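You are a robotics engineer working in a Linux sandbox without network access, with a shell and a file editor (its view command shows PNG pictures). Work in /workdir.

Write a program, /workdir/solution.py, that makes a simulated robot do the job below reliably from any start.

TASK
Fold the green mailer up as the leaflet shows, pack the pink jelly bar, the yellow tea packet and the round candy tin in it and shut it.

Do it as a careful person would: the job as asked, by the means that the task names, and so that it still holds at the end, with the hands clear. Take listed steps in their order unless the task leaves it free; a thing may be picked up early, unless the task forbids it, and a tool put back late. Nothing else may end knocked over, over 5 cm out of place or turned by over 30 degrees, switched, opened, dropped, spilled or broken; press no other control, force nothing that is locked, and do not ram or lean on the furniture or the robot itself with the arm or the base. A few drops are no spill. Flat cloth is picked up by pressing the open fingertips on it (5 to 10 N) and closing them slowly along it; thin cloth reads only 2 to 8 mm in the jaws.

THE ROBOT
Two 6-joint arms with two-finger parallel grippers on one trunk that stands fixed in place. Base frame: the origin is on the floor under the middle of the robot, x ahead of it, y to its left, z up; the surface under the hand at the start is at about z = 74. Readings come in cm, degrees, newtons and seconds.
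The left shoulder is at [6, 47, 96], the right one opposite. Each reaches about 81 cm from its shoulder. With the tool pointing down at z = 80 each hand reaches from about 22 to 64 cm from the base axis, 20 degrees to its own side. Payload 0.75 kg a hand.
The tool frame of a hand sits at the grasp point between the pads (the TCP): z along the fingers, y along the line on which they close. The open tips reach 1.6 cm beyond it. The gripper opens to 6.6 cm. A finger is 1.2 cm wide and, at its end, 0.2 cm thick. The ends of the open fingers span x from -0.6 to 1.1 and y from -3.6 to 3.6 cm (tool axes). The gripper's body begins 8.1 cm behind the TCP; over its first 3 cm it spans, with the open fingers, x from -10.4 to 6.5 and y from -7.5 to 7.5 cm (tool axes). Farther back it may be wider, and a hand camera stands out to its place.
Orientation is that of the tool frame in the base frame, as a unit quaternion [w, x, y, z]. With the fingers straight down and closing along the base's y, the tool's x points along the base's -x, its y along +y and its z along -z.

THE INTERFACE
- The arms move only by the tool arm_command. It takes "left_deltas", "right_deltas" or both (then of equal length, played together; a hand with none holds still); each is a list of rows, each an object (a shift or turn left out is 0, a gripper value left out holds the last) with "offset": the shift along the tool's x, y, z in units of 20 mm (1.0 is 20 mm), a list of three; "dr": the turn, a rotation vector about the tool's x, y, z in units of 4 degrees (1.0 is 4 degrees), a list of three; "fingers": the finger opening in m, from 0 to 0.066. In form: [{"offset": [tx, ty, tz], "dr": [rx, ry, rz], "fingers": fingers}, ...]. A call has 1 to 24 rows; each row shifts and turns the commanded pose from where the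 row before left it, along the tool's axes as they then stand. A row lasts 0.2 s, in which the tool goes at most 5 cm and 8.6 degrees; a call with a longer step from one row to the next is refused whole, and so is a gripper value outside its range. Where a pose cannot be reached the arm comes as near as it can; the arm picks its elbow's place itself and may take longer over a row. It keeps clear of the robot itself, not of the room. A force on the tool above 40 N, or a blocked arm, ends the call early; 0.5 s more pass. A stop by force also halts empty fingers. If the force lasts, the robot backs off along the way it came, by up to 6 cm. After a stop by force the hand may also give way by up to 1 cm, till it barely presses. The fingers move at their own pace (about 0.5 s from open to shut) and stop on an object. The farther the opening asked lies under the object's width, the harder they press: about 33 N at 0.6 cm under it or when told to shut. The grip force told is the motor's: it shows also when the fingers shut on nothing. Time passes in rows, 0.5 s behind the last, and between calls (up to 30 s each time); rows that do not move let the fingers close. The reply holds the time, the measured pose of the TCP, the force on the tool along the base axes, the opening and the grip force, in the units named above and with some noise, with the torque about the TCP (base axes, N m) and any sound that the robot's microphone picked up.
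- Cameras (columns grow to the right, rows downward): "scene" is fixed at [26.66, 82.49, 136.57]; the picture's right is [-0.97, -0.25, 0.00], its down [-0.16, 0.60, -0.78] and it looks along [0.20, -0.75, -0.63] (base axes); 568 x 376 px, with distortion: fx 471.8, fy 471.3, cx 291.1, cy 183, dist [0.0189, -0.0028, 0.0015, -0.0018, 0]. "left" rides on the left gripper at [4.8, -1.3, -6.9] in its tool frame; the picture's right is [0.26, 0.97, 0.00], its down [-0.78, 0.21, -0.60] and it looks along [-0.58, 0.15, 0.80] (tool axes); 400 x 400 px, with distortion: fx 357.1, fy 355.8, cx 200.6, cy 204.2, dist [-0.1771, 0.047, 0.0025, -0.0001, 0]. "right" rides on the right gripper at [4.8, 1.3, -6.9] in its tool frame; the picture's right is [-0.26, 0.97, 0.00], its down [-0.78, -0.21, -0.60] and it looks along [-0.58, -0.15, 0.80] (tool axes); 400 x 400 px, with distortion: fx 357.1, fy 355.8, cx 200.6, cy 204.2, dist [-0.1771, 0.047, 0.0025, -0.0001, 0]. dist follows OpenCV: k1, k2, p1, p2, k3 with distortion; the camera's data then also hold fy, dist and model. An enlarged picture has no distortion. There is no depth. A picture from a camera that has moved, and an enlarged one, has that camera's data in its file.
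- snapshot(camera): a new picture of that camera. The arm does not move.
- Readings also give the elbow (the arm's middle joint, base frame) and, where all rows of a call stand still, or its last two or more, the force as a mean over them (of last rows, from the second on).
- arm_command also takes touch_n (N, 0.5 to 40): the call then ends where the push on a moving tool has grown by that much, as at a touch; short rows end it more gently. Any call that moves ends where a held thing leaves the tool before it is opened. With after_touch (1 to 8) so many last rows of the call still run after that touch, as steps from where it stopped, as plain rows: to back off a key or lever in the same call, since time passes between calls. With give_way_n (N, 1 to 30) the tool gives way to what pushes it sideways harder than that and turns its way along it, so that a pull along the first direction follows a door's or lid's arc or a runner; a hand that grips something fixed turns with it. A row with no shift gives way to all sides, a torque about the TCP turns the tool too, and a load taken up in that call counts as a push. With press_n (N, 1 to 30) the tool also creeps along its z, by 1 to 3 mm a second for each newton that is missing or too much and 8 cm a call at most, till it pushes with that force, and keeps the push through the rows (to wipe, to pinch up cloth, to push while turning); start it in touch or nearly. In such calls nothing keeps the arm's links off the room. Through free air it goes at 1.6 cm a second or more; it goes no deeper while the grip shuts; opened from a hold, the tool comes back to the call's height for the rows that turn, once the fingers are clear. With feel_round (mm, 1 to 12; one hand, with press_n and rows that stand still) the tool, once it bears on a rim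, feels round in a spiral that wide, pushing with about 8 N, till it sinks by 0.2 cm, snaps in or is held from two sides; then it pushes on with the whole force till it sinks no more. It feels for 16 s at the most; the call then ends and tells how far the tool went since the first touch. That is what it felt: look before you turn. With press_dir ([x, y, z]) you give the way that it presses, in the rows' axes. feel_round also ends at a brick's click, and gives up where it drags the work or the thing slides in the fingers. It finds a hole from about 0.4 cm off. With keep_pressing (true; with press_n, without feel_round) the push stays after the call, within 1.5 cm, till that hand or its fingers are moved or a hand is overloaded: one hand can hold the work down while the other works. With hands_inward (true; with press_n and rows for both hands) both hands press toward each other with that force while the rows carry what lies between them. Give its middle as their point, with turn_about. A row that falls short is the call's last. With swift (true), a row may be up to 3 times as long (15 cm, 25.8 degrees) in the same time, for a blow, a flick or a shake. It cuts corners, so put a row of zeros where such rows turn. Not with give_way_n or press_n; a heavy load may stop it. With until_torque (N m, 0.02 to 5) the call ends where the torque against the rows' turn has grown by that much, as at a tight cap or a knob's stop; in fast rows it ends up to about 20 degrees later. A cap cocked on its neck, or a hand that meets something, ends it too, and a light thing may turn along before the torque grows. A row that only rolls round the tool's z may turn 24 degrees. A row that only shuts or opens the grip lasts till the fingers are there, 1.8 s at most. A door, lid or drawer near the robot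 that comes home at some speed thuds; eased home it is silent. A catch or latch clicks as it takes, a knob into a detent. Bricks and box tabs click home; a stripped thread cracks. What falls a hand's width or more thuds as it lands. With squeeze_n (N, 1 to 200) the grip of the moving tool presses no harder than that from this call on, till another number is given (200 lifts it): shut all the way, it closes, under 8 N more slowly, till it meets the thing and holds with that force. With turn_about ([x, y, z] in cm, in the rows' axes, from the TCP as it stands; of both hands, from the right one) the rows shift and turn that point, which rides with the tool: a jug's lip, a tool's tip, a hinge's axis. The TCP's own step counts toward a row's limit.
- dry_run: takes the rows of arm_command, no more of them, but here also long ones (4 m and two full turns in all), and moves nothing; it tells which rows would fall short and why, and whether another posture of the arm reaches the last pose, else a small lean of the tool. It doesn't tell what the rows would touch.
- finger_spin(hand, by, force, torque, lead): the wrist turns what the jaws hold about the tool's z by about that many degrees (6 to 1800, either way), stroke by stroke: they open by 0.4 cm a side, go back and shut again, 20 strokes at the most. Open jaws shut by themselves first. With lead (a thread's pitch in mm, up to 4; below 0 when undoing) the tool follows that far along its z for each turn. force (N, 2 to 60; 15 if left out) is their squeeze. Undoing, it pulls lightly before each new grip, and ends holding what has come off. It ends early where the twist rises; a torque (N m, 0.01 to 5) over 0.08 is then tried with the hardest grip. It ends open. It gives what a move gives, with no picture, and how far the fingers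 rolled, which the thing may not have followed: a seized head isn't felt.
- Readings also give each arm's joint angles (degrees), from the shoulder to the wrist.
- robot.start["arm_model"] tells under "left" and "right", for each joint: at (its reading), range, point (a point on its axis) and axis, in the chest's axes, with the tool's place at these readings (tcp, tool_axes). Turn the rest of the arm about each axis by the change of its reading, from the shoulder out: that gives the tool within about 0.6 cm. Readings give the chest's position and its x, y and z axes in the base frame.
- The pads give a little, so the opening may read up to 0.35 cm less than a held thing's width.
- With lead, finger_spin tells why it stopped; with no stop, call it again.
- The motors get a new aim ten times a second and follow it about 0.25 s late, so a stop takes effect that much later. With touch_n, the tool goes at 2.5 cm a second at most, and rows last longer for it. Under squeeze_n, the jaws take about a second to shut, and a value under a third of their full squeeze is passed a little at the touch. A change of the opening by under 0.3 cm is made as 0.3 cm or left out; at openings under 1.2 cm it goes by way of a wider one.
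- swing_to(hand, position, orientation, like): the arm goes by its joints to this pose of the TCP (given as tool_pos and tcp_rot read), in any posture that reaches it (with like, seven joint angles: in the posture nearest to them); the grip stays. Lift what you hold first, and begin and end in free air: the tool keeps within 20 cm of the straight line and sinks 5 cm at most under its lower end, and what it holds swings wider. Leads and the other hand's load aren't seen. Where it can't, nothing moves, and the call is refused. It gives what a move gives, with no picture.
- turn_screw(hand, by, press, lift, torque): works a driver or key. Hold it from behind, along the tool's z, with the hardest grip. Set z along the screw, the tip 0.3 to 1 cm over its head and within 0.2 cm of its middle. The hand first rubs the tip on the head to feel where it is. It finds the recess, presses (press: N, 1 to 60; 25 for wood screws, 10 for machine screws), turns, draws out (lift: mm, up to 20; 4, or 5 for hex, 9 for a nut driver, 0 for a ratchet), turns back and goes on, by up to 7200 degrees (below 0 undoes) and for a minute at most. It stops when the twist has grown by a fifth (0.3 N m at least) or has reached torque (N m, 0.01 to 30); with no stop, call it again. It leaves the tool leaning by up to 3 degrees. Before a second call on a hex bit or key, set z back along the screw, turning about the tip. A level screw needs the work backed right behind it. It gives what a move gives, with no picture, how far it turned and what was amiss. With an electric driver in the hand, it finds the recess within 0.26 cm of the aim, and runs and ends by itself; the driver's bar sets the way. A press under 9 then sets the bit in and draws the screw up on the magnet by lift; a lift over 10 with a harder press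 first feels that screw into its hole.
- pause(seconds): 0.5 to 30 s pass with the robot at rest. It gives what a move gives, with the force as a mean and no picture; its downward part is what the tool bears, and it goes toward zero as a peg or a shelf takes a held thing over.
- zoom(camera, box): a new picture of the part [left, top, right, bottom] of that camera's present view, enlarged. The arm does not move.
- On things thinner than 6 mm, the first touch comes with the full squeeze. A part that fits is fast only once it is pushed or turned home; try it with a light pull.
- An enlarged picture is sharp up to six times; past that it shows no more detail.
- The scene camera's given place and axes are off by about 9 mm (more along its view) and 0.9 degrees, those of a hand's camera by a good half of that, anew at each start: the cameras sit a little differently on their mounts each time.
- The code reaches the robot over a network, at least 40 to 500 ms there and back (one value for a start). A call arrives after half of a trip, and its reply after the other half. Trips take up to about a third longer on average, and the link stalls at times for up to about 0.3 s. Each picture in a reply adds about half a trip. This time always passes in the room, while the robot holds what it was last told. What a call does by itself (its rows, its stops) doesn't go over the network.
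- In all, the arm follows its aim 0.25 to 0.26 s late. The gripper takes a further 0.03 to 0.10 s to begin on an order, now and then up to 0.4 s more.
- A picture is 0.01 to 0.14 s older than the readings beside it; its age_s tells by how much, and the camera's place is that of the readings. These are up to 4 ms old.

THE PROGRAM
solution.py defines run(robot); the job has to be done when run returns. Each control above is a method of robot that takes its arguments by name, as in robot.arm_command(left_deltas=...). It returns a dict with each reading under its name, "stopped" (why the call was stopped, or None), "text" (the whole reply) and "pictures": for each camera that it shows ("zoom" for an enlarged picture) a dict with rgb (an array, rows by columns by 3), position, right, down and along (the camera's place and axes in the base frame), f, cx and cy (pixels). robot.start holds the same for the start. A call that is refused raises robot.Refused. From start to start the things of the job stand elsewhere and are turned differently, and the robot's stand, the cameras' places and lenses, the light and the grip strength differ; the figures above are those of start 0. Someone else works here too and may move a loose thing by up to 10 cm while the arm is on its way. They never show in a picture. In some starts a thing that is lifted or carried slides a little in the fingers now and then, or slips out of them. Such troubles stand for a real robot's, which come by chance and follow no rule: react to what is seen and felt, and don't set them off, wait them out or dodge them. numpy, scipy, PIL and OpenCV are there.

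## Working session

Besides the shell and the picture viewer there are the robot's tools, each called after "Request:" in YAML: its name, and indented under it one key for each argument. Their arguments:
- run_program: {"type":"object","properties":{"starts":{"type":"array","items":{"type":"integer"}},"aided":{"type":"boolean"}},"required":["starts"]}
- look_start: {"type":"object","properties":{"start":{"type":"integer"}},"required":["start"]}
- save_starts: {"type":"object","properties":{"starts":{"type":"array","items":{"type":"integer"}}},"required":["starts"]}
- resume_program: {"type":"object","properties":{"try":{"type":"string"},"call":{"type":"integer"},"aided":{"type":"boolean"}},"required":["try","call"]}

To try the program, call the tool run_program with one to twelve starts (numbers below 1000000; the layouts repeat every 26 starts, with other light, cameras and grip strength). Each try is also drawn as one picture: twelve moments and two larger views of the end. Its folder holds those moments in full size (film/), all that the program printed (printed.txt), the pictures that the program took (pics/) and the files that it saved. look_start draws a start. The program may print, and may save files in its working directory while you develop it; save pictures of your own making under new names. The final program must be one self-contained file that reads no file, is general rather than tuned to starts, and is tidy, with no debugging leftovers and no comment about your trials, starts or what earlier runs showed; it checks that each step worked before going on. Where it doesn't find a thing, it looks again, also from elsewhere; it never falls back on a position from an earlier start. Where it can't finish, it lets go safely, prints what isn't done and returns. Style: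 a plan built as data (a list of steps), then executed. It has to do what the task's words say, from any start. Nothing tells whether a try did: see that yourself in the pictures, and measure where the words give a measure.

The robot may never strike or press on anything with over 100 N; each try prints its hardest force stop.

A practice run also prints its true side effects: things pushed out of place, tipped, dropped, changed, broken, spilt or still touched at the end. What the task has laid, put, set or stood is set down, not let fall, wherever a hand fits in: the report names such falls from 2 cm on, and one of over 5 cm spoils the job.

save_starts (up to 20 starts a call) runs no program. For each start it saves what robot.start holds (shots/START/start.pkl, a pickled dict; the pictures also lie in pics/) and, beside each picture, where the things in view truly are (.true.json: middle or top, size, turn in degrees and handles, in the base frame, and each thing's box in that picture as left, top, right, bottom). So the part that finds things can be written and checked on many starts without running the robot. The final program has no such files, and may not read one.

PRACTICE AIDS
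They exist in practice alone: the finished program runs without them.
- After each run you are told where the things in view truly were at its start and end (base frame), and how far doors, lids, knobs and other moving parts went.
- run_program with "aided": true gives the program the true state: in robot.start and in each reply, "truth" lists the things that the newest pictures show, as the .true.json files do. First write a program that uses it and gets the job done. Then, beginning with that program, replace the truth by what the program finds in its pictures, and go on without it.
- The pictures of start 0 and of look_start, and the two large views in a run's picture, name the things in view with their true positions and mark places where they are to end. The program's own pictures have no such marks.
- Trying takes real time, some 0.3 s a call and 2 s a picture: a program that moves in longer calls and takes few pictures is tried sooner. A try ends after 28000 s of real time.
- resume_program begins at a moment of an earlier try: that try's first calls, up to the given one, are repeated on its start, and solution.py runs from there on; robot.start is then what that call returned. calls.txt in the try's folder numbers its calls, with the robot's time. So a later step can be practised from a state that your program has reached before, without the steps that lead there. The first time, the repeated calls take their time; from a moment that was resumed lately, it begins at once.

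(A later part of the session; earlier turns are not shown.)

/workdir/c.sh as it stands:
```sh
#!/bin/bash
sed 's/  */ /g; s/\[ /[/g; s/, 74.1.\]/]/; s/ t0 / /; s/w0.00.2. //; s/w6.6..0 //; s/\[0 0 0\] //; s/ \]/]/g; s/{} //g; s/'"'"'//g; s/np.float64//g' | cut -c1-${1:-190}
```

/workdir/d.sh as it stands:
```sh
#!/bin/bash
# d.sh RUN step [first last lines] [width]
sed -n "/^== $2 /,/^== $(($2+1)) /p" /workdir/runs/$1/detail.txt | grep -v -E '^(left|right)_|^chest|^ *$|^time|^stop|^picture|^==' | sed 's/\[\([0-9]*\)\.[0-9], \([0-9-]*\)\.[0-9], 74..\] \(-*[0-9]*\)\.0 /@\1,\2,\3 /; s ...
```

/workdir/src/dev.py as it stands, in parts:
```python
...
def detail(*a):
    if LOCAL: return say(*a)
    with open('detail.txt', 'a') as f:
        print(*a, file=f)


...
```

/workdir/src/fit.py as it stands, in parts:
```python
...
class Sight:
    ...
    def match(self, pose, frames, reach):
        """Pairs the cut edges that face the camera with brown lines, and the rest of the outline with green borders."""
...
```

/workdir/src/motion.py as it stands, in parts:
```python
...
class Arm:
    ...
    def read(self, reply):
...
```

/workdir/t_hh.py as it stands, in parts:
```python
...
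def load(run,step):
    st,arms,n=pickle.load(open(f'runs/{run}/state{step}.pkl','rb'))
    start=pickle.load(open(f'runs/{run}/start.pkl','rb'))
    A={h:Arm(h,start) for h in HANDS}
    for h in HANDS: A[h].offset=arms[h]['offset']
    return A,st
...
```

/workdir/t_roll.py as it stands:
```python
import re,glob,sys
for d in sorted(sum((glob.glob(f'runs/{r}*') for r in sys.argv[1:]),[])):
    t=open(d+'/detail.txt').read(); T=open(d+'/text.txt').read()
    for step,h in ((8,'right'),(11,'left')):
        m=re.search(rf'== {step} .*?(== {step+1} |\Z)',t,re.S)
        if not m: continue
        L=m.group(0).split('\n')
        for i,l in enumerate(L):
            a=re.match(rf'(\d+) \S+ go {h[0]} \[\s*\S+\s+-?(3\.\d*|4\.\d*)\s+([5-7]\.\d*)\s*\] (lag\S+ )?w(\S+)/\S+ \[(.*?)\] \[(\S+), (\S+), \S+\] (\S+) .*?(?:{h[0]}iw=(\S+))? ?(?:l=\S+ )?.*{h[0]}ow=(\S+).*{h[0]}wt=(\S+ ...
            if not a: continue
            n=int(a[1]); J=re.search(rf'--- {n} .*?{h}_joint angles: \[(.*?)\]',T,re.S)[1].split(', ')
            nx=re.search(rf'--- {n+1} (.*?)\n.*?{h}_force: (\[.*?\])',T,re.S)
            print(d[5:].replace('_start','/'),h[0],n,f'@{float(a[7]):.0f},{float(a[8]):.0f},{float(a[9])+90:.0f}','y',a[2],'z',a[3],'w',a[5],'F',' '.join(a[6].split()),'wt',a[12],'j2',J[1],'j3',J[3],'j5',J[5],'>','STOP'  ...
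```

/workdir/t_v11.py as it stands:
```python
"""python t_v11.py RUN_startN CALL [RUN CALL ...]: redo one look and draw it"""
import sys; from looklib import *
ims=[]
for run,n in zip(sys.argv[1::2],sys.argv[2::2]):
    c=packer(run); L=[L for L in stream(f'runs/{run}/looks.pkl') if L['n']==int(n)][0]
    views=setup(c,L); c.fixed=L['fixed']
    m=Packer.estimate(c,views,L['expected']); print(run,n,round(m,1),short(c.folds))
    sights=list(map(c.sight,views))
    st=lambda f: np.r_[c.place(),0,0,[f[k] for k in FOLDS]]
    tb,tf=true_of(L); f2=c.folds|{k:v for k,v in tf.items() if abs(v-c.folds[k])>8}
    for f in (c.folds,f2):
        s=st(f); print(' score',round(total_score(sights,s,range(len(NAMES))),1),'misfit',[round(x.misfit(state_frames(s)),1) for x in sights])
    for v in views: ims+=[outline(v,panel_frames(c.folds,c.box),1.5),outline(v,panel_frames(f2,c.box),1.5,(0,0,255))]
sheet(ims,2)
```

```bash
cd /workdir && ./d.sh 069_start82 14 1 24 170;./d.sh 069_start82 13 1 40 170 | tail -12; tail -40 runs/069_start82/text.txt | cut -c1-220 | grep -E '^---|right_(tool|joint|tcp)'; sed -n 40,128p src/arm.py
```

```text
362 ITEM candy tin (array([35.3, -19.6, 74.9]), 0) [([35.3, -19.6, 75.8], -87.0)]
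362 ITEM tea packet (array([51.13, -18.68, 74.9]), 94) [([51.2, -18.8, 75.8], -87.0)]
365 ITEM tea packet (array([51.28, -18.75, 74.9]), 93) [([51.2, -18.8, 75.8], -87.0)]
371 LOOK l m0 [43.9 -0.2 18.3] l=-15 fl=-3 lw=7 miss [-0.18 -0.26] -0.4 true lw=11
373 to r [0.99 -2.48 8.77] lag0.2 w4.35/3 [-12 -8 0] @44,0,-72 bw=89 fw=89 lwt=80 l=-13 rbe=89 rfe=89 riw=100 row=90 rwt=80 tf=-1 
374 go r [1.05 -2.38 0.64] lag0.2 w4.35/5 [3 1 2] @44,0,-72 bw=89 fw=89 lfe=89 liw=99 low=90 l=-13 rbe=89 rfe=89 riw=100 row=90 rwt=80 
375 go r [0.97 -2.39 0.4] lag0.2 w5.05/0 [-9 -6 3] @44,-0,-71 bw=89 fw=89 lbe=89 lfe=89 liw=99 low=90 rbe=89 rfe=89 riw=100 row=90 rwt=80 
376 go r [0.93 -2.15 8.63] lag0.3 w5.05/0 [-1 -1 -8] @44,-0,-71 bw=89 fw=89 lwt=80 l=-13 rbe=89 rfe=89 riw=100 row=90 rwt=80 tf=-1 
379 INSIDE tea packet True [(array([1.2 , -2.67, 1.2]), -180, 0)]
right_tool_pos: [35.97, -4.52, 101.42]
right_tcp_rot: [-0.092, -0.382, 0.92, 0.001]
right_joint angles: [52.7, 52.0, 0.0, 15.8, 6.3, 121.1, 10.3]
--- 379 snapshot {'camera': 'right'} None 
--- 380 pause {'seconds': 0.5} None 
right_tool_pos: [36.02, -4.55, 101.45]
right_tcp_rot: [-0.091, -0.382, 0.92, 0.0]
right_joint angles: [52.7, 52.0, 0.0, 15.8, 6.1, 121.1, 10.3]

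def rz(a):
    c, s = np.cos(a), np.sin(a)
    return np.array([[c, -s, 0], [s, c, 0], [0, 0, 1]])


def frame(R=np.eye(3), p=(0, 0, 0)):
    T = np.eye(4)
    T[:3, :3], T[:3, 3] = R, p
    return T


def inverse(T):
    return frame(T[:3, :3].T, -T[:3, :3].T @ T[:3, 3])


def apply(T, points):
    return np.asarray(points, float) @ T[:3, :3].T + T[:3, 3]


def blend(A, B, t):
    turn = rotvec(A[:3, :3].T @ B[:3, :3])
    return frame(A[:3, :3] @ rot(turn * t), A[:3, 3] + (B[:3, 3] - A[:3, 3]) * t)


def gap(A, B):
    """Distance (cm) and angle (degrees) between two poses."""
    cosine = (np.trace(A[:3, :3].T @ B[:3, :3]) - 1) / 2
    return np.linalg.norm(A[:3, 3] - B[:3, 3]), np.degrees(np.arccos(np.clip(cosine, -1, 1)))


class Kinematics:
    """One arm's joints (radians), in the sense of the right arm; the left arm is its mirror image."""

    FLANGE = ry(np.pi / 2)
    STIFFNESS = np.array([150, 265, 227, 30, 37, 10.4])

    def __init__(self, hand, start):
        model = start["arm_model"][hand]
        points = np.array(model["point"])
        self.sense = np.array([-1, 1, 1, -1, 1, -1] if hand == "left" else [1] * 6)
        self.shoulder = points[1] + np.round(start["chest position"], 1)
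        upper = points[3] - points[1]
        self.upper = np.linalg.norm(upper)
        self.kink = np.arctan2(np.hypot(*upper[:2]), upper[2]) - np.radians(model["at"][1])
        self.fore = np.linalg.norm(points[5] - points[3])
        self.wrist = np.linalg.norm(np.array(model["tcp"]) - points[5])
        self.limits = np.radians(np.delete(model["range"], 2, axis=0))

    def joints(self, reading):
        return np.radians(np.delete(reading, 2)) * self.sense

    def links(self, q):
        """The elbow, the wrist's centre and the tool's pose."""
        base = rz(q[0])
        elbow = self.shoulder + base @ ry(q[1] + self.kink) @ UP * self.upper
        fore = base @ ry(q[1] + q[2] - np.pi / 2)
        wrist = elbow + fore[:, 0] * self.fore
        hand = fore @ rx(q[3]) @ ry(q[4]) @ rx(q[5])
        return elbow, wrist, frame(hand @ self.FLANGE, wrist + hand[:, 0] * self.wrist)

    def pose(self, q):
        return self.links(q)[2]

    def give(self, q, point, force):
        """How far the soft joints' aims must lie ahead for the tool to push with this force at this point."""
        local = apply(inverse(self.pose(q)), point)
        levers = np.array([apply(self.pose(q + 1e-4 * step), local) - point for step in np.eye(6)]) / 1e-4
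        return levers @ force / 100 / self.STIFFNESS

    def solve_all(self, poses):
        """For tool poses (elbow up, wrist bent down): the joints, and how far (cm) each is within reach."""
        w = poses[..., :3, 3] - poses[..., :3, 2] * self.wrist - self.shoulder
        spare = self.upper + self.fore - np.linalg.norm(w, axis=-1)
        reach = np.clip(self.upper + self.fore - spare, 15, self.upper + self.fore - 1e-6)
        inner = np.arccos((self.upper ** 2 + reach ** 2 - self.fore ** 2) / (2 * self.upper * reach))
        q0 = np.arctan2(w[..., 1], w[..., 0])
        q1 = np.arctan2(np.hypot(w[..., 0], w[..., 1]), w[..., 2]) - inner - self.kink
        q2 = np.arccos((reach ** 2 - self.upper ** 2 - self.fore ** 2) / (2 * self.upper * self.fore)) + self.kink
        c0, s0, c, s = np.cos(q0), np.sin(q0), np.sin(q1 + q2), -np.cos(q1 + q2)
        fore = np.stack([c0 * c, s0 * c, -s, -s0, c0, 0 * c, c0 * s, s0 * s, c], axis=-1).reshape(*q0.shape, 3, 3)
        M = fore @ poses[..., :3, :3] @ self.FLANGE.T
        return np.stack([q0, q1, q2, np.arctan2(M[..., 1, 0], -M[..., 2, 0]), np.arccos(np.clip(M[..., 0, 0], -1, 1)),
                         np.arctan2(M[..., 0, 1], M[..., 0, 2])], axis=-1), spare

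    def solve(self, pose):
        """The joints for one pose, or None out of reach."""
        q, spare = self.solve_all(pose)
        return q if spare > 0.05 else None
```

```bash
cd /workdir && grep -A22 -E '^--- 101 ' runs/069_start78/text.txt | grep -E 'right_gripper'; sed -n 100,101p runs/069_start78/calls.txt | cut -c1-600; ls runs/069_start78 | head -30 | tr '\n' ' '; for r in 067 068 069; do echo; echo $r; cat runs/${r}_start*/detail.txt | grep -E ' go [lr] ' | grep -oE 'w0\.[0-9]+/[0-9]+' | awk -F/ '{w=substr($1,2); k=(w<0.08?"shut":(w<0.4?"card":"thick")) "/" ($2<3?"0":($2<15?"lo":"hi")); n[k]++} END {for (k in n) printf "%s:%d ", k, n[k]}'; done
```

```text
right_gripper_width: 0.26
right_gripper_force: 6.4
100 198.1 s arm_command
101 199.7 s pause
calls.txt detail.txt film film.png inside.pkl items.pkl log.txt looks.pkl pics printed.txt solution.py start.pkl state0.pkl state1.pkl state10.pkl state11.pkl state12.pkl state13.pkl state14.pkl state15.pkl state16.pkl state17.pkl state18.pkl state19.pkl state2.pkl state20.pkl state21.pkl state3.pkl state4.pkl state5.pkl 
067
thick/0:35 thick/lo:8 card/lo:1 thick/hi:40 shut/hi:286 card/hi:261 
068
thick/0:31 thick/lo:8 card/lo:17 thick/hi:46 shut/hi:234 card/hi:222 
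069
thick/0:39 thick/lo:17 card/lo:28 thick/hi:82 shut/hi:225 card/hi:227 
```

```bash
cd /workdir && for r in 067 068 069; do echo $r; cat runs/${r}_start*/detail.txt | grep -B1 -E ' go [lr] .*w0\.[1-3][0-9]/([3-9]|1[0-9]|2[0-5]) ' | grep -oE 'w[0-9]\.[0-9]+/[0-9]+' | paste -sd' ' | cut -c1-900; done; cat runs/069_start*/detail.txt | grep -B1 -E ' go [lr] .*w0\.[1-3][0-9]/(2[6-9]|3[0-9]) ' | grep ' to ' | grep -oE 'w[0-9]\.[0-9]+' | sort | paste -sd' ' | cut -c1-600;  cat runs/069_start*/detail.txt | grep -E ' go [lr] .*w0\.[4-9][0-9]/([3-9]|1[0-9]|2[0-5]) ' | grep -oE 'w[0-9]\.[0-9]+/[0-9]+' | paste -sd' '
```

```text
067
w3.27/0 w0.39/10 w3.81/0 w0.19/25 w0.19/25 w6.57/0 w0.19/25 w6.60/0 w0.19/25 w3.78/0 w0.19/25 w3.81/0 w0.19/25 w0.19/24 w3.81/0 w0.25/25 w0.22/25 w0.22/25 w0.22/24 w0.22/24 w0.22/25 w3.81/0 w0.25/25 w3.81/0 w0.25/25 w0.25/25 w3.81/0 w0.19/24 w0.19/25 w0.19/25 w0.19/25 w3.81/0 w0.22/25 w0.22/25 w3.81/0 w0.19/25 w3.75/0 w0.25/25 w4.99/0 w0.19/25 w0.19/25 w4.99/0 w0.19/25 w0.19/25 w4.99/0 w0.19/25 w0.19/25 w3.80/0 w0.21/23 w3.80/0 w0.21/23 w0.21/23 w6.55/0 w0.21/23 w6.57/0 w0.21/23 w3.78/0 w0.21/23 w3.76/0 w0.21/24 w3.76/0 w0.21/23 w3.78/0 w0.21/23 w0.21/23 w3.80/0 w0.23/23 w3.80/0 w0.23/22 w0.23/23 w3.80/0 w0.23/23 w3.80/0 w0.23/23 w3.80/0 w0.23/23 w3.80/0 w0.23/24 w3.77/0 w0.21/22 w0.21/22 w6.55/0 w0.21/22 w6.58/0 w0.21/22 w3.75/0 w0.21/22 w3.80/0 w0.21/22 w3.75/0 w0.21/22 w3.75/0 w0.21/21 w0.21/22 w3.80/0 w0.25/22 w0.25/22 w0.25/22 w0.25/22 w0.25/22 w0.25/22 w0.25/22 w3.80/0 w0.21/22 w0.
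068
w4.56/0 w0.27/6 w4.49/0 w0.27/6 w3.28/0 w0.31/11 w4.56/0 w0.27/4 w4.57/0 w0.26/6 w4.57/0 w0.26/6 w4.56/0 w0.26/8 w4.61/0 w0.26/8 w4.60/0 w0.26/5 w4.49/0 w0.26/6 w4.50/0 w0.25/7 w4.59/0 w0.19/25 w0.19/25 w0.19/25 w6.59/0 w0.22/25 w4.59/0 w0.19/25 w4.64/0 w0.19/25 w4.59/0 w0.19/25 w0.19/25 w0.19/25 w0.19/25 w0.19/25 w0.19/25 w4.59/0 w0.24/25 w3.81/0 w0.19/25 w0.19/25 w0.19/25 w0.19/25 w3.81/0 w0.24/25 w3.78/0 w0.19/25 w3.78/0 w0.19/25 w3.81/0 w0.19/25 w5.05/0 w0.19/25 w0.19/25 w5.00/0 w0.19/25 w0.19/25 w0.19/26 w0.19/25 w3.24/0 w0.38/25 w4.59/0 w0.30/3 w4.56/0 w0.27/6 w4.56/0 w0.27/6 w4.50/0 w0.29/3 w4.50/0 w0.20/22 w0.20/21 w6.60/0 w0.20/22 w6.60/0 w0.22/22 w4.50/0 w0.20/22 w4.49/0 w0.27/5 w4.56/0 w0.20/22 w4.49/0 w0.20/22 w0.20/22 w0.20/22 w0.21/22 w0.21/22 w0.21/22 w4.50/0 w0.25/22 w3.80/0 w0.20/22 w0.20/22 w0.21/22 w0.20/22 w3.80/0 w0.25/22 w3.78/0 w0.20/22 w4.97/0 w0.20/22 w0.20/22 w5
069
w4.61/0 w0.26/6 w4.61/0 w0.26/7 w4.61/0 w0.27/4 w4.67/0 w0.29/4 w3.26/0 w0.35/7 w3.22/0 w0.39/7 w4.66/0 w0.28/4 w4.61/0 w0.28/4 w4.61/0 w0.25/7 w4.61/0 w0.27/5 w4.56/0 w0.27/5 w4.80/0 w0.30/4 w3.25/0 w0.38/10 w4.51/0 w0.24/6 w3.18/0 w0.35/5 w4.60/0 w0.27/4 w4.56/0 w0.30/3 w4.60/0 w0.19/22 w0.19/22 w0.19/23 w6.57/0 w0.19/22 w6.61/0 w0.23/22 w4.60/0 w0.19/22 w4.60/0 w0.19/22 w4.56/0 w0.19/22 w0.19/22 w0.19/22 w0.19/22 w0.19/22 w0.19/22 w4.60/0 w0.27/22 w3.80/0 w0.19/22 w0.19/22 w0.23/22 w0.19/22 w3.80/0 w0.23/22 w4.98/0 w0.19/22 w0.19/22 w5.02/0 w0.19/22 w0.19/22 w4.98/0 w0.19/22 w0.19/22 w4.67/0 w0.29/5 w4.70/0 w0.26/4 w4.70/0 w0.26/6 w4.70/0 w0.32/3 w4.67/0 w0.26/6 w4.61/0 w0.29/4 w4.59/0 w0.25/9 w4.56/0 w0.25/6 w4.51/0 w0.25/6 w4.59/0 w0.25/8 w4.70/0 w0.29/4
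w3.78 w3.79 w3.79 w3.80 w3.80 w3.80 w3.80 w3.80 w3.80 w3.80 w3.81 w3.81 w3.81 w3.81 w3.81 w3.81 w3.81 w3.81 w3.86 w4.45 w4.47 w4.47 w4.48 w4.48 w4.48 w4.50 w4.50 w4.50 w4.51 w4.51 w4.56 w4.56 w4.57 w4.57 w4.58 w4.58 w4.59 w4.59 w4.61 w4.61 w4.61 w4.61 w4.61 w4.67 w4.67 w4.67 w4.68 w4.68 w4.70 w4.70 w4.70 w4.70 w4.70 w4.70 w4.70 w4.78 w4.78 w4.80 w4.80 w4.80 w4.80 w4.93 w4.95 w4.96 w4.96 w4.96 w4.96 w4.97 w4.98 w4.98 w4.98 w4.98 w4.98 w4.99 w4.99 w4.99 w4.99 w5.00 w5.00 w5.00 w5.00 w5.00 w5.00 w5.00 w5.04 w6.58 w6.58 w6.59 w6.59 w6.59 w6.59 w6.60 w6.61 w6.61
w0.95/19 w0.95/19 w0.94/18 w0.95/18 w0.95/19 w0.94/18 w0.95/20 w0.97/13 w0.42/9 w0.44/8 w0.54/9 w0.99/14 w0.96/14 w0.99/15 w0.96/16 w0.96/15 w0.96/15 w0.99/18 w0.96/18 w0.96/18 w0.99/18 w0.99/17 w0.96/16 w0.99/16 w0.99/16 w0.99/15 w0.96/14 w0.99/10 w0.44/10 w0.98/18 w0.97/18 w0.97/18 w0.97/18 w0.95/17 w0.97/18 w0.97/17 w0.90/13 w0.85/23 w0.94/18 w0.94/18 w0.94/17 w0.98/18 w0.98/18 w0.98/18 w0.98/14 w0.98/14 w0.42/8 w0.99/11 w0.99/15 w0.99/15 w0.99/15 w0.99/14 w0.87/22 w0.46/6 w0.87/22 w0.42/22 w0.99/15 w0.99/15 w0.86/23 w0.98/19 w0.98/19 w0.98/20 w0.98/20 w0.98/19 w0.95/19 w0.95/19 w0.92/19 w0.95/16 w0.95/16 w0.95/16 w0.45/10 w0.97/18 w0.97/18 w0.97/17 w0.97/20 w0.94/20 w0.94/19 w0.99/20 w0.97/20 w0.97/20 w0.97/16 w0.97/17 w0.97/17
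```

```bash
cd /workdir && ./d.sh 069_start85 2 1 14 190; echo; ./d.sh 069_start81 8 1 22 190; echo; ./d.sh 069_start85 1 1 40 150 | tail -24
```

```text
114 to l [3.95 3.2 2.5] lag0.3 [-8 6 1] @39,12,-77 fw=30 
115 go l [3.74 3.11 0.29] lag0.3 [4 -6 14] @39,12,-77 fw=30 
117 LOOK r m0 [39. 11.8 12.5] f=32 rfe=3 rbe=-4 miss [0. -0.08] 0.2 true 
118 to r [-11.76 -5.2 1.65] lag0.3 [-4 -4 2] @39,12,-77 fw=30 
119 go r [-6.01 -4.74 4.05] lag0.9 w5.08/1 [-17 -11 5] @39,12,-76 fw=78 
120 STOP stopped in row 5 (left hand): the force on the tool passed its limit at 40 N (the readings are from after the stop); the commanded pose is now the measured one r [-1.87 -4.27 2.98] 
ght_elbow: [23.3, -25.19, 108.69]
right joints allow a turn about the tools z of: [250.0, -90.0]
TROUBLE Stopped(stopped in row 5 (left hand): the force on the tool passed its limit at 40 N (the readings are from after the stop); the commanded pose is now the measured one)
129 LOOK lr m0 [42. 13. 20.2] f=32 rfe=3 rbe=-4 miss [-0.06 0.01] 0.3 true f=71
134 LOOK lr m0 [42.1 13. 20.2] f=71 miss [0.01 -0.] -0.0 true 

spot [36. 10.5 -4.] 0.4 l.roll0.7,r.reach0.4,r.roll0.7
drag [38.03 16.15 -16.15] -> [36. 10.5 -4.]
219 dragged l [-5.99 1.98 2.91] lag0.0 w0.18/29 [-6 6 3] @35,10,-94 bw=85 fw=76 lbe=90 lfe=89 llw=10 rbe=87 rfe=88 row=25 
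220 go l [-7.21 5.02 7.13] lag0.2 w3.38/0 [10 -7 -8] @35,10,-94 bw=85 fw=71 lbe=90 lfe=89 llw=10 rfe=88 tf=-1 
225 LOOK lr m0 [35.9 10.2 -3.9] f=72 b=85 lfe=92 lbe=93 lw=8 rfe=92 rbe=90 ro=24 miss [-0.04 0.06] 0.6 true lfe=89 rfe=88
spot [35.95 10.16 -3.93] 0.6 r.reach0.7,r.roll0.6,c.board0.8
226 to l [-6.71 6.24 7.66] lag0.1 w4.50/0 [5 1 0] @35,10,-94 bw=85 fw=71 lbe=90 lfe=89 llw=10 rfe=88 tf=-1 
227 go l [-5.14 2.21 4.26] lag0.2 w0.26/29 [-2 1 5] @36,10,-93 bw=84 fw=87 lbe=90 lfe=89 llw=10 rbe=87 rfe=88 row=25 
229 LOOK r m0 [36.3 10.3 -3.5] f=88 b=84 fl=-3 lfe=90 lbe=89 lw=9 rfe=91 rbe=89 ro=26 miss [0.04 0.2] 0.2 true 
drag [36.29 10.3 -3.48] -> [33. 10.5 4.]
230 dragged l [-5.48 2.1 4.39] lag0.1 w0.23/29 [2 -3 4] @33,10,-86 t1 bw=84 fw=86 lbe=90 lfe=89 llw=10 rbe=87 rfe=88 row=25 
232 LOOK r m0 [33.4 10.3 4.2] f=87 b=83 lfe=90 lbe=90 lw=10 rfe=92 rbe=88 rw=-3 ro=27 miss [0.12 0.29] 0.2 true rfe=88
233 to r [7.16 -10.29 6.5] lag0.1 [-6 -4 3] @33,10,-86 t1 bw=84 fw=86 lbe=90 lfe=89 rbe=87 rfe=88 row=25 rwt=1 
234 go r [6.59 -10.3 6.23] lag0.4 [11 10 -8] @32,10,-86 t1 bw=85 fw=88 lbe=90 lfe=89 rbe=87 rfe=89 row=23 
235 to r [-0.25 -21.95 2.27] lag0.6 [0 -1 2] @32,10,-86 bw=85 fw=88 lbe=90 lfe=89 rfe=89 row=23 
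236 go r [-0.64 -9.3 9.66] lag0.2 [-9 -11 2] @33,10,-86 bw=85 fw=88 lbe=90 lfe=89 rbe=88 rfe=89 riw=6 row=84 rwt=7 
237 go r [-0.61 -3.83 5.89] lag0.2 w5.25/2 [-8 -15 7] @33,10,-85 bw=85 fw=87 lbe=90 lfe=89 rbe=90 rfe=90 riw=11 row=90 rwt=82 
238 go r [-0.54 -5.24 1.66] lag0.1 w3.17/1 [7 10 1] @33,10,-84 bw=86 fw=87 lbe=90 lfe=89 rbe=90 rfe=90 riw=57 row=90 rwt=98 
239 go r [-0.75 -7.45 2.23] lag0.6 w0.99/18 [10 17 -12] @33,10,-85 t1 bw=86 fw=87 lbe=90 lfe=88 low=1 rbe=90 rfe=90 riw=112 row=90 rwt=68 
240 go r [-0.9 -7.66 2.61] lag0.9 w0.96/18 [14 23 -12] @33,10,-86 t3 bw=86 fw=87 lbe=90 lfe=88 low=2 rbe=90 rfe=90 riw=112 row=90 rwt=68 
241 go r [-1.01 -7.45 1.79] lag0.6 w0.96/18 [-2 0 18] @33,10,-86 t1 bw=86 fw=87 lbe=90 lfe=88 rbe=90 rfe=90 riw=111 row=90 rwt=69 
242 go r [-0.16 -7.19 2.29] lag1.0 w1.09/29 [-14 -29 7] @33,10,-84 bw=86 fw=86 lbe=90 lfe=88 rbe=90 rfe=90 riw=105 row=90 rwt=75 

63 go r [-2.87 -11.21 2.39] lag0.4 [10 10 -10] @38,10,-80 
68 LOOK lr m0 [38.1 10.6 9.7] rw=9 miss [-0.05 -0.01] 0.5 true 
69 to l [3.07 -5.16 2.38] lag0.2 [-9 9 2] @38,10,-80 
70 go l [2.98 -5.23 0.31] lag0.2 [5 -13 18] @38,10,-80 
72 LOOK r m0 [38. 10.7 9.8] rw=3 miss [-0.02 -0.04] -0.2 true 
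73 to r [-11.7 -5.63 1.51] lag0.4 [-4 -5 2] @38,10,-80 
74 go r [-9.82 -6.39 0.44] lag1.2 [-17 -6 -3] @38,11,-78 fw=3 
75 go r [-5.94 -7.12 5.26] lag1.6 [-12 -10 4] @38,11,-78 fw=14 
76 go r [-11.04 -6.42 5.15] lag0.3 [12 13 -7] @38,11,-78 fw=14 
77 go l [2.9 -5.25 2.28] lag0.5 [10 -11 -9] @38,11,-78 fw=14 
82 LOOK lr m0 [38.6 11.2 11.5] f=15 miss [-0.08 -0.03] 0.2 true 
87 LOOK lr m0 [38.6 11.2 11.5] f=14 rfe=4 miss [-0.1 0.02] 0.2 true 
TROUBLE Trouble(the front panel stands at 14 degrees)
92 LOOK lr m0 [38.7 11.2 11.5] f=14 miss [-0.07 -0.03] 0.3 true 
97 LOOK lr m0 [38.6 11.2 11.5] f=14 rfe=4 miss [-0.08 0.02] 0.2 true 
98 to l [3.06 -5.46 2.19] lag0.4 [-9 8 1] @38,11,-78 fw=14 
99 go l [2.98 -5.25 0.32] lag0.2 [4 -10 18] @38,11,-78 fw=14 
102 LOOK r m0 [38.6 11.3 11.4] f=14 rfe=3 miss [-0.01 -0.07] 0.2 true 
103 to r [-11.97 -5.57 1.2] lag0.5 [-7 -9 0] @38,11,-78 fw=14 
104 go r [-9.83 -6.21 0.55] lag1.2 [-14 -4 -3] @39,12,-78 fw=16 
105 go r [-6.77 -6.82 4.86] lag1.0 [-17 -13 3] @39,12,-77 fw=66 
106 go r [-11. -6.37 5.07] lag0.3 [14 13 -6] @39,12,-77 fw=30 
107 go l [3.09 -5.37 2.33] lag0.4 [9 -10 -10] @39,12,-77 fw=30 
112 LOOK lr m0 [39. 11.9 12.5] f=30 rfe=3 miss [-0.03 0.03] 0.3 true 
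```

```bash
cd /workdir && ./d.sh 069_start81 8 23 52 190 | sed 's/bw=8. fw=8. lbe=90 lfe=8.//; s/rbe=9. rfe=9.//'; python t_roll.py 069 2>&1 | cut -c1-170 | head -30
```

```text
243 go r [-0.76 -7.35 2.44] lag0.4 w0.99/18 [13 22 -10] @33,10,-85 t1   riw=106 row=90 rwt=74 
244 go r [-0.94 -7.55 2.69] lag0.8 w0.99/17 [11 19 -11] @33,10,-86 t2  low=2  riw=106 row=90 rwt=74 
245 go r [-1.05 -7.41 2.08] lag0.8 w0.96/16 [-12 -18 20] @33,10,-86 t1   riw=103 row=90 rwt=77 
246 go r [-0.25 -7.22 2.1] lag0.8 w1.12/30 [-15 -29 6] @33,10,-83   riw=99 row=90 rwt=81 CLICK
247 go r [-0.71 -7.39 2.31] lag0.5 w0.99/16 [9 17 -11] @33,10,-85 t2   riw=100 row=90 rwt=81 
248 go r [-0.79 -7.53 2.61] lag0.8 w0.99/16 [13 22 -13] @33,10,-86 t2  low=2  riw=100 row=90 rwt=81 
249 go r [-0.93 -7.45 1.99] lag0.7 w0.99/15 [-2 -2 20] @33,10,-86   riw=100 row=90 rwt=81 
250 go r [-0.55 -6.24 8.39] lag0.4 w3.17/0 [10 16 -3] @33,10,-85 bw=90 fw=88 lbe=90 lfe=88 rbe=89 rfe=89 riw=99 row=90 rwt=80 
254 LOOK r m0 [33.2 10.8 4.4] f=90 b=88 fl=-3 lfe=90 lbe=91 lw=10 rfe=92 rbe=88 rw=-4 ro=62 rt=41 ri=48 miss [0.03 0.38] -0.2 true ri=99 rt=80 ro=90
257 LOOK r m0 [33.2 10.5 4.7] f=90 b=88 fl=-4 lfe=90 lbe=88 lw=10 rfe=91 rbe=88 ro=76 rt=41 ri=73 miss [-0.01 0.13] 0.0 true ri=99 rt=80 ro=90
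TROUBLE Trouble(the right outer panel stands at 76 degrees)
263 LOOK lr m0 [33.2 10.5 4.7] f=90 b=89 lfe=94 lbe=93 lw=9 rfe=91 rbe=88 ro=89 rt=41 ri=98 miss [0.02 0.08] 0.1 true rt=80 lfe=88
069/78 r 278 @35,11,-4 y 3.57 z 6.06 w 5.34 F -8 -18 8 wt 80 j2 43.0 j3 74.9 j5 44.5 > [-2.7, -5.3, 3.7]
069/78 l 331 @41,14,-9 y 3.73 z 5.98 w 5.29 F -11 9 7 wt 79 j2 23.6 j3 111.8 j5 35.9 > [-9.6, 10.4, 4.7]
069/79 r 267 @44,6,-5 y 3.62 z 5.78 w 5.22 F -9 -15 6 wt 83 j2 45.3 j3 71.7 j5 45.6 > [-15.4, -21.9, 5.3]
069/79 l 314 @47,9,-14 y 4.01 z 5.95 w 5.25 F -13 8 7 wt 81 j2 36.1 j3 88.4 j5 45.9 > [-10.2, 12.3, 6.4]
069/81 r 237 @33,10,5 y 3.83 z 5.89 w 5.25 F -8 -15 7 wt 82 j2 42.1 j3 76.8 j5 43.4 > [5.8, 10.4, 0.9]
069/81 l 308 @41,12,-6 y 3.89 z 5.71 w 5.28 F -11 7 6 wt 83 j2 24.8 j3 109.8 j5 36.4 > [-10.1, 7.9, 5.0]
069/82 r 279 @40,9,-4 y 3.75 z 6. w 5.19 F -8 -16 5 wt 79 j2 44.4 j3 71.9 j5 46.2 > [-15.6, -23.9, 3.9]
069/82 l 326 @42,12,-10 y 3.85 z 6.14 w 5.33 F -14 8 8 wt 79 j2 27.2 j3 104.7 j5 38.3 > [-10.4, 12.0, 6.5]
069/84 r 260 @43,6,-5 y 3.67 z 6.06 w 5.20 F -9 -16 5 wt 79 j2 44.3 j3 72.3 j5 46.8 > [-14.7, -20.9, 3.9]
069/84 l 307 @42,9,-11 y 3.94 z 5.93 w 5.25 F -12 10 7 wt 80 j2 29.5 j3 100.9 j5 39.4 > [-10.2, 12.0, 6.3]
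069/85 r 274 @40,7,-3 y 3.8 z 6.04 w 5.25 F -5 -12 9 wt 78 j2 42.9 j3 75.7 j5 42.3 > [5.5, 11.1, 0.0]
069/85 l 328 @44,12,-10 y 3.8 z 6.06 w 5.28 F -8 5 5 wt 78 j2 29.9 j3 99.6 j5 42.7 > [-10.2, 8.2, 4.0]
069/86 r 268 @36,9,7 y 3.74 z 5.77 w 5.24 F -12 -18 6 wt 83 j2 42.2 j3 76.7 j5 43.0 > [-11.4, -24.2, 6.0]
069/86 l 317 @43,14,-8 y 4.01 z 6. w 5.36 F -13 10 7 wt 81 j2 25.8 j3 107.7 j5 37.1 > [-10.6, 12.5, 6.9]
069/87 r 304 @34,10,15 y 3.73 z 5.82 w 5.25 F -16 -15 5 wt 81 j2 45.6 j3 70.2 j5 52.9 > [-14.2, -25.0, 3.8]
069/87 l 351 @37,12,-11 y 3.85 z 5.94 w 5.38 F -12 11 9 wt 80 j2 22.2 j3 114.4 j5 35.7 > [-8.9, 12.6, 5.5]
069/88 r 318 @37,11,-2 y 3.83 z 5.98 w 5.24 F -7 -18 9 wt 80 j2 45.3 j3 70.7 j5 46.5 > [-9.1, -18.8, -0.2]
069/88 l 370 @39,14,-7 y 3.91 z 5.74 w 5.29 F -9 7 7 wt 84 j2 21.9 j3 115.5 j5 32.8 > [-9.6, 7.2, 5.7]
069/89 r 237 @35,7,4 y 3.66 z 5.97 w 5.29 F -8 -13 6 wt 81 j2 39.2 j3 82.3 j5 42.9 > [-9.7, -18.1, 4.7]
069/89 l 290 @40,11,-11 y 3.96 z 6.06 w 5.35 F -9 9 9 wt 80 j2 25.8 j3 107.6 j5 36.5 > [-9.4, 13.0, 7.7]
```

```bash
cd /workdir && cat src/fit.py && python t_v11.py 069_start81 254 2>&1 | tail -5 | cut -c1-300
```

```text
# The mailer's state: its place (x, y, heading), its tilt about its own x and y, and its folds.
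FOLDS = {name: 5 + k for k, name in enumerate(NAMES[1:])}
# For each kind of panel: the least and the greatest fold, and how much it may have changed unnoticed.
FOLD_RANGES = {"front": (-3, 120, 8), "back": (-3, 160, 5), "lid": (-50, 100, 6), "flap": (-10, 130, 5), "ear": (-60, 125, 8),
               "wing": (-20, 130, 6), "outer": (-3, 100, 3), "top": (-3, 100, 3), "inner": (-3, 125, 3)}


def fold_range(name):
    return FOLD_RANGES[name.split()[-1]]


def state_frames(state):
    tilt = frame(rot(np.radians([state[3], state[4], 0])))
    return panel_frames({name: state[k] for name, k in FOLDS.items()}, standing(state[:3]) @ tilt)


def carried_by(name):
    """The numbers of a panel and of all that hang on it."""
    return [NAMES.index(name)] + sum((carried_by(child) for child in NAMES if PANELS[child][0] == name), [])


class Sight:
    """What one view tells of the mailer: where there is card, and where its brown cut edges run."""

    def __init__(self, view, excused, leaflet_x):
        self.view = view
        self.plain = view.on_level(np.dstack(np.indices(excused.shape)[::-1]), TABLE_Z)[..., 0] < leaflet_x
        unsure = excused | view.dark | (cv2.blur(view.rgb, (3, 3)).max(axis=2) < 28)
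        view.dark = view.dark | unsure & ~view.green
        green = cv2.morphologyEx(view.soft, cv2.MORPH_CLOSE, np.ones((5, 5)))
        r, g, _ = (cv2.GaussianBlur(view.rgb.astype(np.float32), (0, 0), 0.7) / view.cast / np.sqrt(3)).transpose(2, 0, 1)
        ridge = cv2.morphologyEx((r - g) / (r + g + 20), cv2.MORPH_TOPHAT, np.ones((7, 7)))
        cuts = np.clip(ridge / (0.05 + 0.07 * green) - 0.3, 0, 1.3) * (r > 0.8 * g) * ~(view.hidden | view.dark)
        self.cuts = cv2.GaussianBlur(cuts.astype(np.float32), (0, 0), 1)
        self.cut_evidence = ((self.cuts - 0.2) * ~(view.hidden | view.dark)).astype(np.float32)
        card = 2 * np.maximum(green, np.minimum(1.5 * self.cuts, 1)) - 1
        self.card = np.where(view.hidden, 0, np.where(unsure, np.maximum(card, 0), card)).astype(np.float32)

    def silhouette(self, T):
        pixels = self.view.project(np.einsum("nij,nj->ni", T[CORNER_PANEL], CORNERS)[:, :3])
        pixels = np.clip(8 * pixels + 0.5, -30000, 30000).astype(np.int32)
        mask = np.zeros(self.card.shape, np.uint8)
        for k in range(len(NAMES)):
            cv2.fillPoly(mask, [pixels[CORNER_PANEL == k]], 1, cv2.LINE_8, 3)
        return mask

    def score(self, frames, panels=()):
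        """How much card (cm2) the panels cover, and how well the cut edges of the given ones lie on brown lines."""
        view, T = self.view, np.array([frames[name] for name in NAMES])
        mask, eye = self.silhouette(T), view.pose[:3, 3]
        score = cv2.mean(self.card, mask)[0] * cv2.countNonZero(mask) / 80
        own = np.flatnonzero(EDGE_CUT & np.isin(EDGE_PANEL, panels))
        if len(own):
            T = T[EDGE_PANEL[own]]
            points = np.einsum("nij,nj->ni", T[:, :3, :2], EDGE_POINT[own]) + T[:, :3, 3] + T[:, :3, 2] * CARD / 2
            rays = points - eye
            facing = -np.einsum("nij,nj,ni->n", T[:, :3, :2], EDGE_OUT[own], rays) / np.linalg.norm(rays, axis=1)
            shown = np.clip(2 * facing, 0, 1) * (cast(frames, eye, rays)[0] > 0.985)
            score += 0.6 * shown @ view.sample(self.cut_evidence, view.project(points))[:, 0]
        return score

    def match(self, pose, frames, reach):
        """Pairs the cut edges that face the camera with brown lines, and the rest of the outline with green borders."""
        view = self.view.posed(pose)
        flat, points, pixels, normal, facing = outline_in(view, frames, CARD / 2)
        keep = np.flatnonzero(EDGE_CUT & (facing > 0.3))
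        keep = keep[cast(frames, pose[:3, 3], points[keep] - pose[:3, 3])[0] > 0.985]
        matches = [match_edges(view, frames, reach, 0.3)]
        if len(keep):
            steps = np.arange(-reach - 1.5, reach + 1.51, 0.5)
            profile = view.sample(self.cuts, pixels[keep, None] + normal[keep, None] * steps[:, None])
            best = np.argmax(profile[:, 3:-3] * np.exp(-0.5 * (steps[3:-3] / reach) ** 2), axis=1)
            window = profile[np.arange(len(keep))[:, None], best[:, None] + np.arange(7)]
            offset = steps[best] + window ** 3 @ np.arange(7) / 2 / (np.sum(window ** 3, axis=1) + 1e-9)
            hit, offset = keep[window[:, 3] > 0.2], offset[window[:, 3] > 0.2]
            matches.append((hit, flat[hit], normal[hit], pixels[hit] + normal[hit] * offset[:, None]))
        return [np.concatenate(parts) for parts in zip(*matches)]

    def misfit(self, frames):
        """The area (cm2) of card that the model misses or has too much."""
        mask = self.silhouette(np.array([frames[name] for name in NAMES]))
        labels = cv2.connectedComponents((self.card > 0.3).astype(np.uint8) | mask)[1]
        wrong = np.where(mask, self.card < -0.5, np.isin(labels, labels[mask > 0][::50]) & self.plain)
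        return cv2.countNonZero(cv2.morphologyEx(wrong.astype(np.uint8), cv2.MORPH_OPEN, np.ones((5, 5)))) / 80


def total_score(sights, state, panels=()):
    frames = state_frames(state)
    return sum(sight.score(frames, panels) for sight in sights)


def search_place(sights, state):
    """The state moved, by a hand's width or so, to where it covers most of the card that is seen."""
    frames = panel_frames({name: state[k] for name, k in FOLDS.items()})
    points = np.vstack([apply(frames[name], points) for name, points in CARD_POINTS.items()])[::11]
    places = state[:3] + np.array(list(product(np.arange(-12, 13, 1.5), np.arange(-12, 13, 1.5), range(-48, 49, 8))))
    points = np.einsum("pij,nj->pni", standing(places)[:, :3], np.insert(points, 3, 1, axis=1))
    rough = sum(sight.view.sample(cv2.blur(sight.card, (9, 9)), sight.view.project(points)).mean(axis=1) for sight in sights)

    def loss(place):
        return -total_score(sights, np.r_[place, state[3:]])

    places = sorted(places[np.argsort(-rough)[:240:2]], key=loss)
    simplex = np.vstack([np.zeros(3), np.diag([1.5, 1.5, 8])])
    fits = [minimize(loss, place, method="Nelder-Mead", options={"initial_simplex": place + simplex, "maxfev": 70})
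            for place in places[:4]]
    return np.r_[min(fits, key=lambda fit: fit.fun).x, state[3:]]


def surprise(name, angles, likely):
    """What it costs that a fold stands at these angles, given some likely states."""
    away = np.abs(np.subtract.outer(angles, likely[:, FOLDS[name]])).min(axis=-1)
    return 0.8 * np.log1p((away / fold_range(name)[2]) ** 2)


def scan_mailer(sights, state, likely, loose, fixed):
    """Improve the place and each fold in turn by trying values."""
    def best(changes, panels=(), costs=0):
        return state + changes[np.argmax(np.array([total_score(sights, tried, panels) for tried in state + changes]) - costs)]

    first, rest = ([name for name in FOLDS if name not in fixed and (name in loose) == case] for case in (True, False))
    axes = np.eye(len(state))
    shifts = np.vstack([0 * axes[0], axes[:3], -axes[:3]]) * np.r_[1, 1, 3, np.zeros(len(state) - 3)]
    for steps, stride in (((0.3, 0.3), 5), ((0.6, 0.3, 0.3, 0.15), 2)):
        for step in steps:
            state = best(step * shifts, costs=0.3 * shifts.any(axis=1))
        for name in first + rest + first * (stride == 5):
            k, (low, high, spread) = FOLDS[name], fold_range(name)
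            changes = stride * np.arange(-40, 41)
            changes = changes[np.abs(changes) <= (10 if stride == 2 else 200 if name in loose else 6 * spread)]
            changes = changes[(changes == 0) | (state[k] + changes >= low) & (state[k] + changes <= high)]
            state = best(np.outer(changes, axes[k]), carried_by(name), surprise(name, state[k] + changes, likely))
    return state


def refine_mailer(sights, state, fixed):
    """Fit the whole state to the borders of the green, allowing each camera to be turned a little."""
    def parts(values):
        poses = [nudged(sight.view.pose, np.r_[0, 0, 0, turn]) for sight, turn in zip(sights, values[len(state):].reshape(-1, 3))]
        return zip(sights, poses), state_frames(values[:len(state)])

    def matcher(values, reach):
        cameras, frames = parts(values)
        return [sight.match(pose, frames, reach) for sight, pose in cameras]

    def errors(values, matches):
        cameras, frames = parts(values)
        return np.concatenate([edge_errors(sight.view, pose, frames, match) for (sight, pose), match in zip(cameras, matches)])

    folds = [0.5 if name in fixed else 0.7 * fold_range(name)[2] for name in FOLDS]
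    spread = np.r_[0.6, 0.6, 2, 0.7, 0.7, folds, [0.002] * 3 * len(sights)]
    return refine(np.r_[state, np.zeros(3 * len(sights))], spread, errors, matcher, [6, 4, 3, 3])[0][:len(state)]


def fit_mailer(sights, likely, loose, fixed):
    """The state that best explains the views, and its misfit. The search begins at each of the likely states;
    where none fits, it tries other places, and then lets every fold be loose."""
    def fit(state, loose):
        state = refine_mailer(sights, scan_mailer(sights, state, likely, loose, fixed), fixed)
        score = total_score(sights, state, range(len(NAMES))) - sum(surprise(name, state[k], likely) for name, k in FOLDS.items())
        return score, np.mean([sight.misfit(state_frames(state)) for sight in sights]), state

    def best(fits):
        return max(fits, key=lambda fit: fit[0])

    found = best(fit(state, loose) for state in likely)
    if found[1] > 4:
        found = best([found] + [fit(search_place(sights, state), loose) for state in likely])
    if found[1] > 6:
        found = best([found, fit(search_place(sights, found[2]), FOLDS)])
    return found[2], found[1]
069_start81 254 0.0 f=90 b=88 fl=-3 lfe=90 lbe=91 lw=10 rfe=92 rbe=88 rw=-4 ro=62 rt=41 ri=48
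 score 273.2 misfit [0.3]
 score 272.9 misfit [0.3]
```

View /workdir/v/a.png

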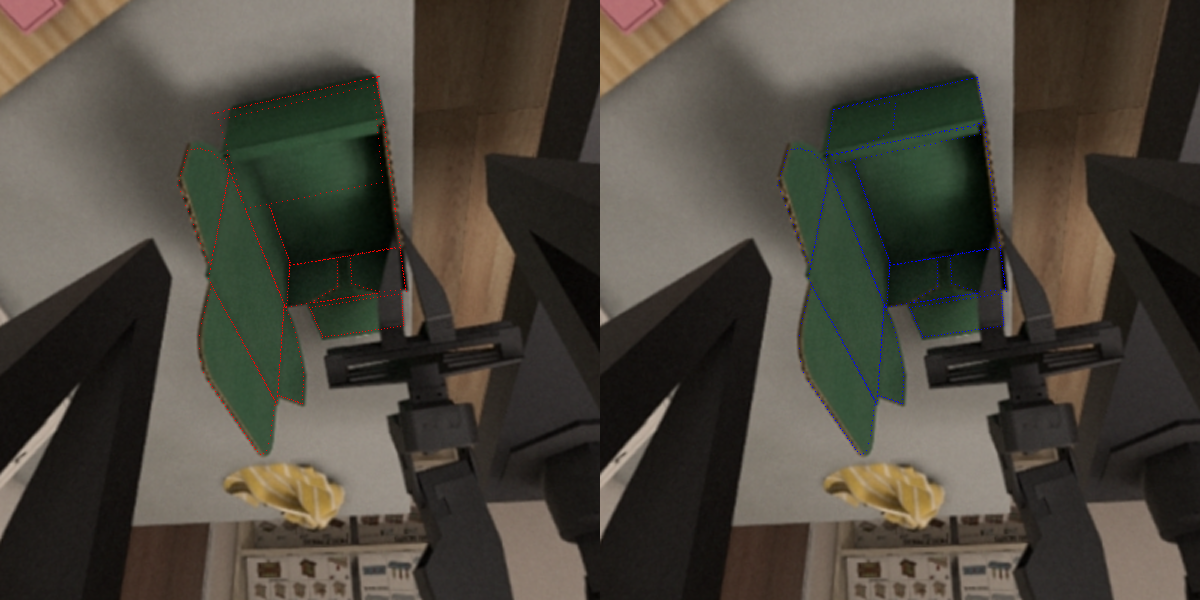

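```bash
cd /workdir && cat t_v11.py
```

```text
"""python t_v11.py RUN_startN CALL [RUN CALL ...]: redo one look and draw it"""
import sys; from looklib import *
ims=[]
for run,n in zip(sys.argv[1::2],sys.argv[2::2]):
    c=packer(run); L=[L for L in stream(f'runs/{run}/looks.pkl') if L['n']==int(n)][0]
    views=setup(c,L); c.fixed=L['fixed']
    m=Packer.estimate(c,views,L['expected']); print(run,n,round(m,1),short(c.folds))
    sights=list(map(c.sight,views))
    st=lambda f: np.r_[c.place(),0,0,[f[k] for k in FOLDS]]
    tb,tf=true_of(L); f2=c.folds|{k:v for k,v in tf.items() if abs(v-c.folds[k])>8}
    for f in (c.folds,f2):
        s=st(f); print(' score',round(total_score(sights,s,range(len(NAMES))),1),'misfit',[round(x.misfit(state_frames(s)),1) for x in sights])
    for v in views: ims+=[outline(v,panel_frames(c.folds,c.box),1.5),outline(v,panel_frames(f2,c.box),1.5,(0,0,255))]
sheet(ims,2)
```

```bash
cd /workdir && cat > t_mv2.py <<'E'
import sys,glob,pickle,re,numpy as np
for d in sorted(sum((glob.glob(f'runs/{r}_start*') for r in sys.argv[1:]),[])):
    try: st={t['name']:t for t in pickle.load(open(d+'/start.pkl','rb'))['truth']}
    except Exception: continue
    seen={}; out=[]
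    for l in open(d+'/detail.txt'):
        m=re.match(r'(\d+) ITEM (\w+ \w+) .*\[\(\[([^]]*)\], (-?[\d.]+)\)\]',l)
        if m:
            p=np.array(eval(m[3])); n=m[2]
            ref=seen.get(n) if n in seen else next((np.array(t['centre']) for k,t in st.items() if n in k),p)
            if np.linalg.norm(p-ref)>0.8: out.append(f'{m[1]} {n} {ref}->{p}')
            seen[n]=p
    txt=open(d+'/text.txt').read()
    snd=set(re.findall(r'(?i)^.*(?:thud|slid|slip|left the tool).*$',txt,flags=re.M))
    if out or snd: print(d[5:],out,[s[:70] for s in snd])
E
python t_mv2.py 06{0,1,2,3,4,5,6,7,8,9} | cut -c1-330
```

```text
061_start0 [] ["--- 244 arm_command {'right_deltas': 8} stopped in row 8 (right hand):", 'stopped in row 8 (right hand): the held thing left the tool; the comma']
061_start14 [] ['stopped in row 1 (right hand): the held thing left the tool; the comma', "--- 414 arm_command {'right_deltas': 13} stopped in row 1 (right hand)"]
061_start22 [] ["--- 256 arm_command {'right_deltas': 8} stopped in row 8 (right hand):", 'stopped in row 8 (right hand): the held thing left the tool; the comma']
061_start6 [] ["--- 300 arm_command {'left_deltas': 8} stopped in row 8 (left hand): t", 'stopped in row 8 (left hand): the held thing left the tool; the comman']
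061_start7 [] ["--- 235 arm_command {'right_deltas': 8} stopped in row 8 (right hand):", 'stopped in row 8 (right hand): the held thing left the tool; the comma']
062_start0 [] ["--- 304 arm_command {'right_deltas': 8} stopped in row 8 (right hand):", 'stopped in row 8 (right hand): the held thing left the tool; the comma']
062_start1 [] ["--- 368 arm_command {'right_deltas': 8} stopped in row 8 (right hand):", 'stopped in row 8 (right hand): the held thing left the tool; the comma']
062_start21 ['459 tea packet [ 48.8 -25.6  75.8]->[ 45.8 -25.8  75.8]'] ["--- 305 arm_command {'right_deltas': 8} stopped in row 8 (right hand):", 'stopped in row 8 (right hand): the held thing left the tool; the comma']
062_start6 [] ["--- 307 arm_command {'right_deltas': 8} stopped in row 8 (right hand):", 'stopped in row 8 (right hand): the held thing left the tool; the comma']
062_start9 ['414 jelly bar [ 39.1 -17.3  75.8]->[ 38.5 -14.9  75.8]'] []
067_start38 [] ["--- 324 arm_command {'right_deltas': 8} stopped in row 8 (right hand):", 'stopped in row 8 (right hand): the held thing left the tool; the comma']
067_start49 [] ['stopped in row 8 (right hand): the held thing left the tool; the comma', "--- 326 arm_command {'right_deltas': 8} stopped in row 8 (right hand):"]
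068_start54 [] ['stopped in row 8 (right hand): the held thing left the tool; the comma', "--- 342 arm_command {'right_deltas': 8} stopped in row 8 (right hand):"]
068_start62 ['367 jelly bar [ 37.1 -17.4  75.8]->[ 36.7 -16.   75.8]'] []
068_start76 [] ["--- 271 arm_command {'right_deltas': 8} stopped in row 8 (right hand):", 'stopped in row 8 (right hand): the held thing left the tool; the comma']
068_start77 [] ['stopped in row 8 (right hand): the held thing left the tool; the comma', "--- 326 arm_command {'right_deltas': 8} stopped in row 8 (right hand):"]
069_start81 [] ["--- 238 arm_command {'right_deltas': 8} stopped in row 8 (right hand):", 'stopped in row 8 (right hand): the held thing left the tool; the comma']
069_start85 ['368 tea packet [ 35.9 -22.2  75.8]->[ 43.7 -21.1  75.8]'] ['stopped in row 8 (right hand): the held thing left the tool; the comma', "--- 275 arm_command {'right_deltas': 8} stopped in row 8 (right hand):"]
069_start86 ['345 jelly bar [ 44.4 -27.5  75.8]->[ 41.4 -27.6  75.8]'] []
069_start87 ['369 jelly bar [ 39.1 -17.3  75.8]->[ 38.6 -14.8  75.8]'] []
069_start88 ['392 jelly bar [ 37.1 -17.4  75.8]->[ 34.1 -17.2  75.8]'] ["--- 319 arm_command {'right_deltas': 8} stopped in row 8 (right hand):", 'stopped in row 8 (right hand): the held thing left the tool; the comma']
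```

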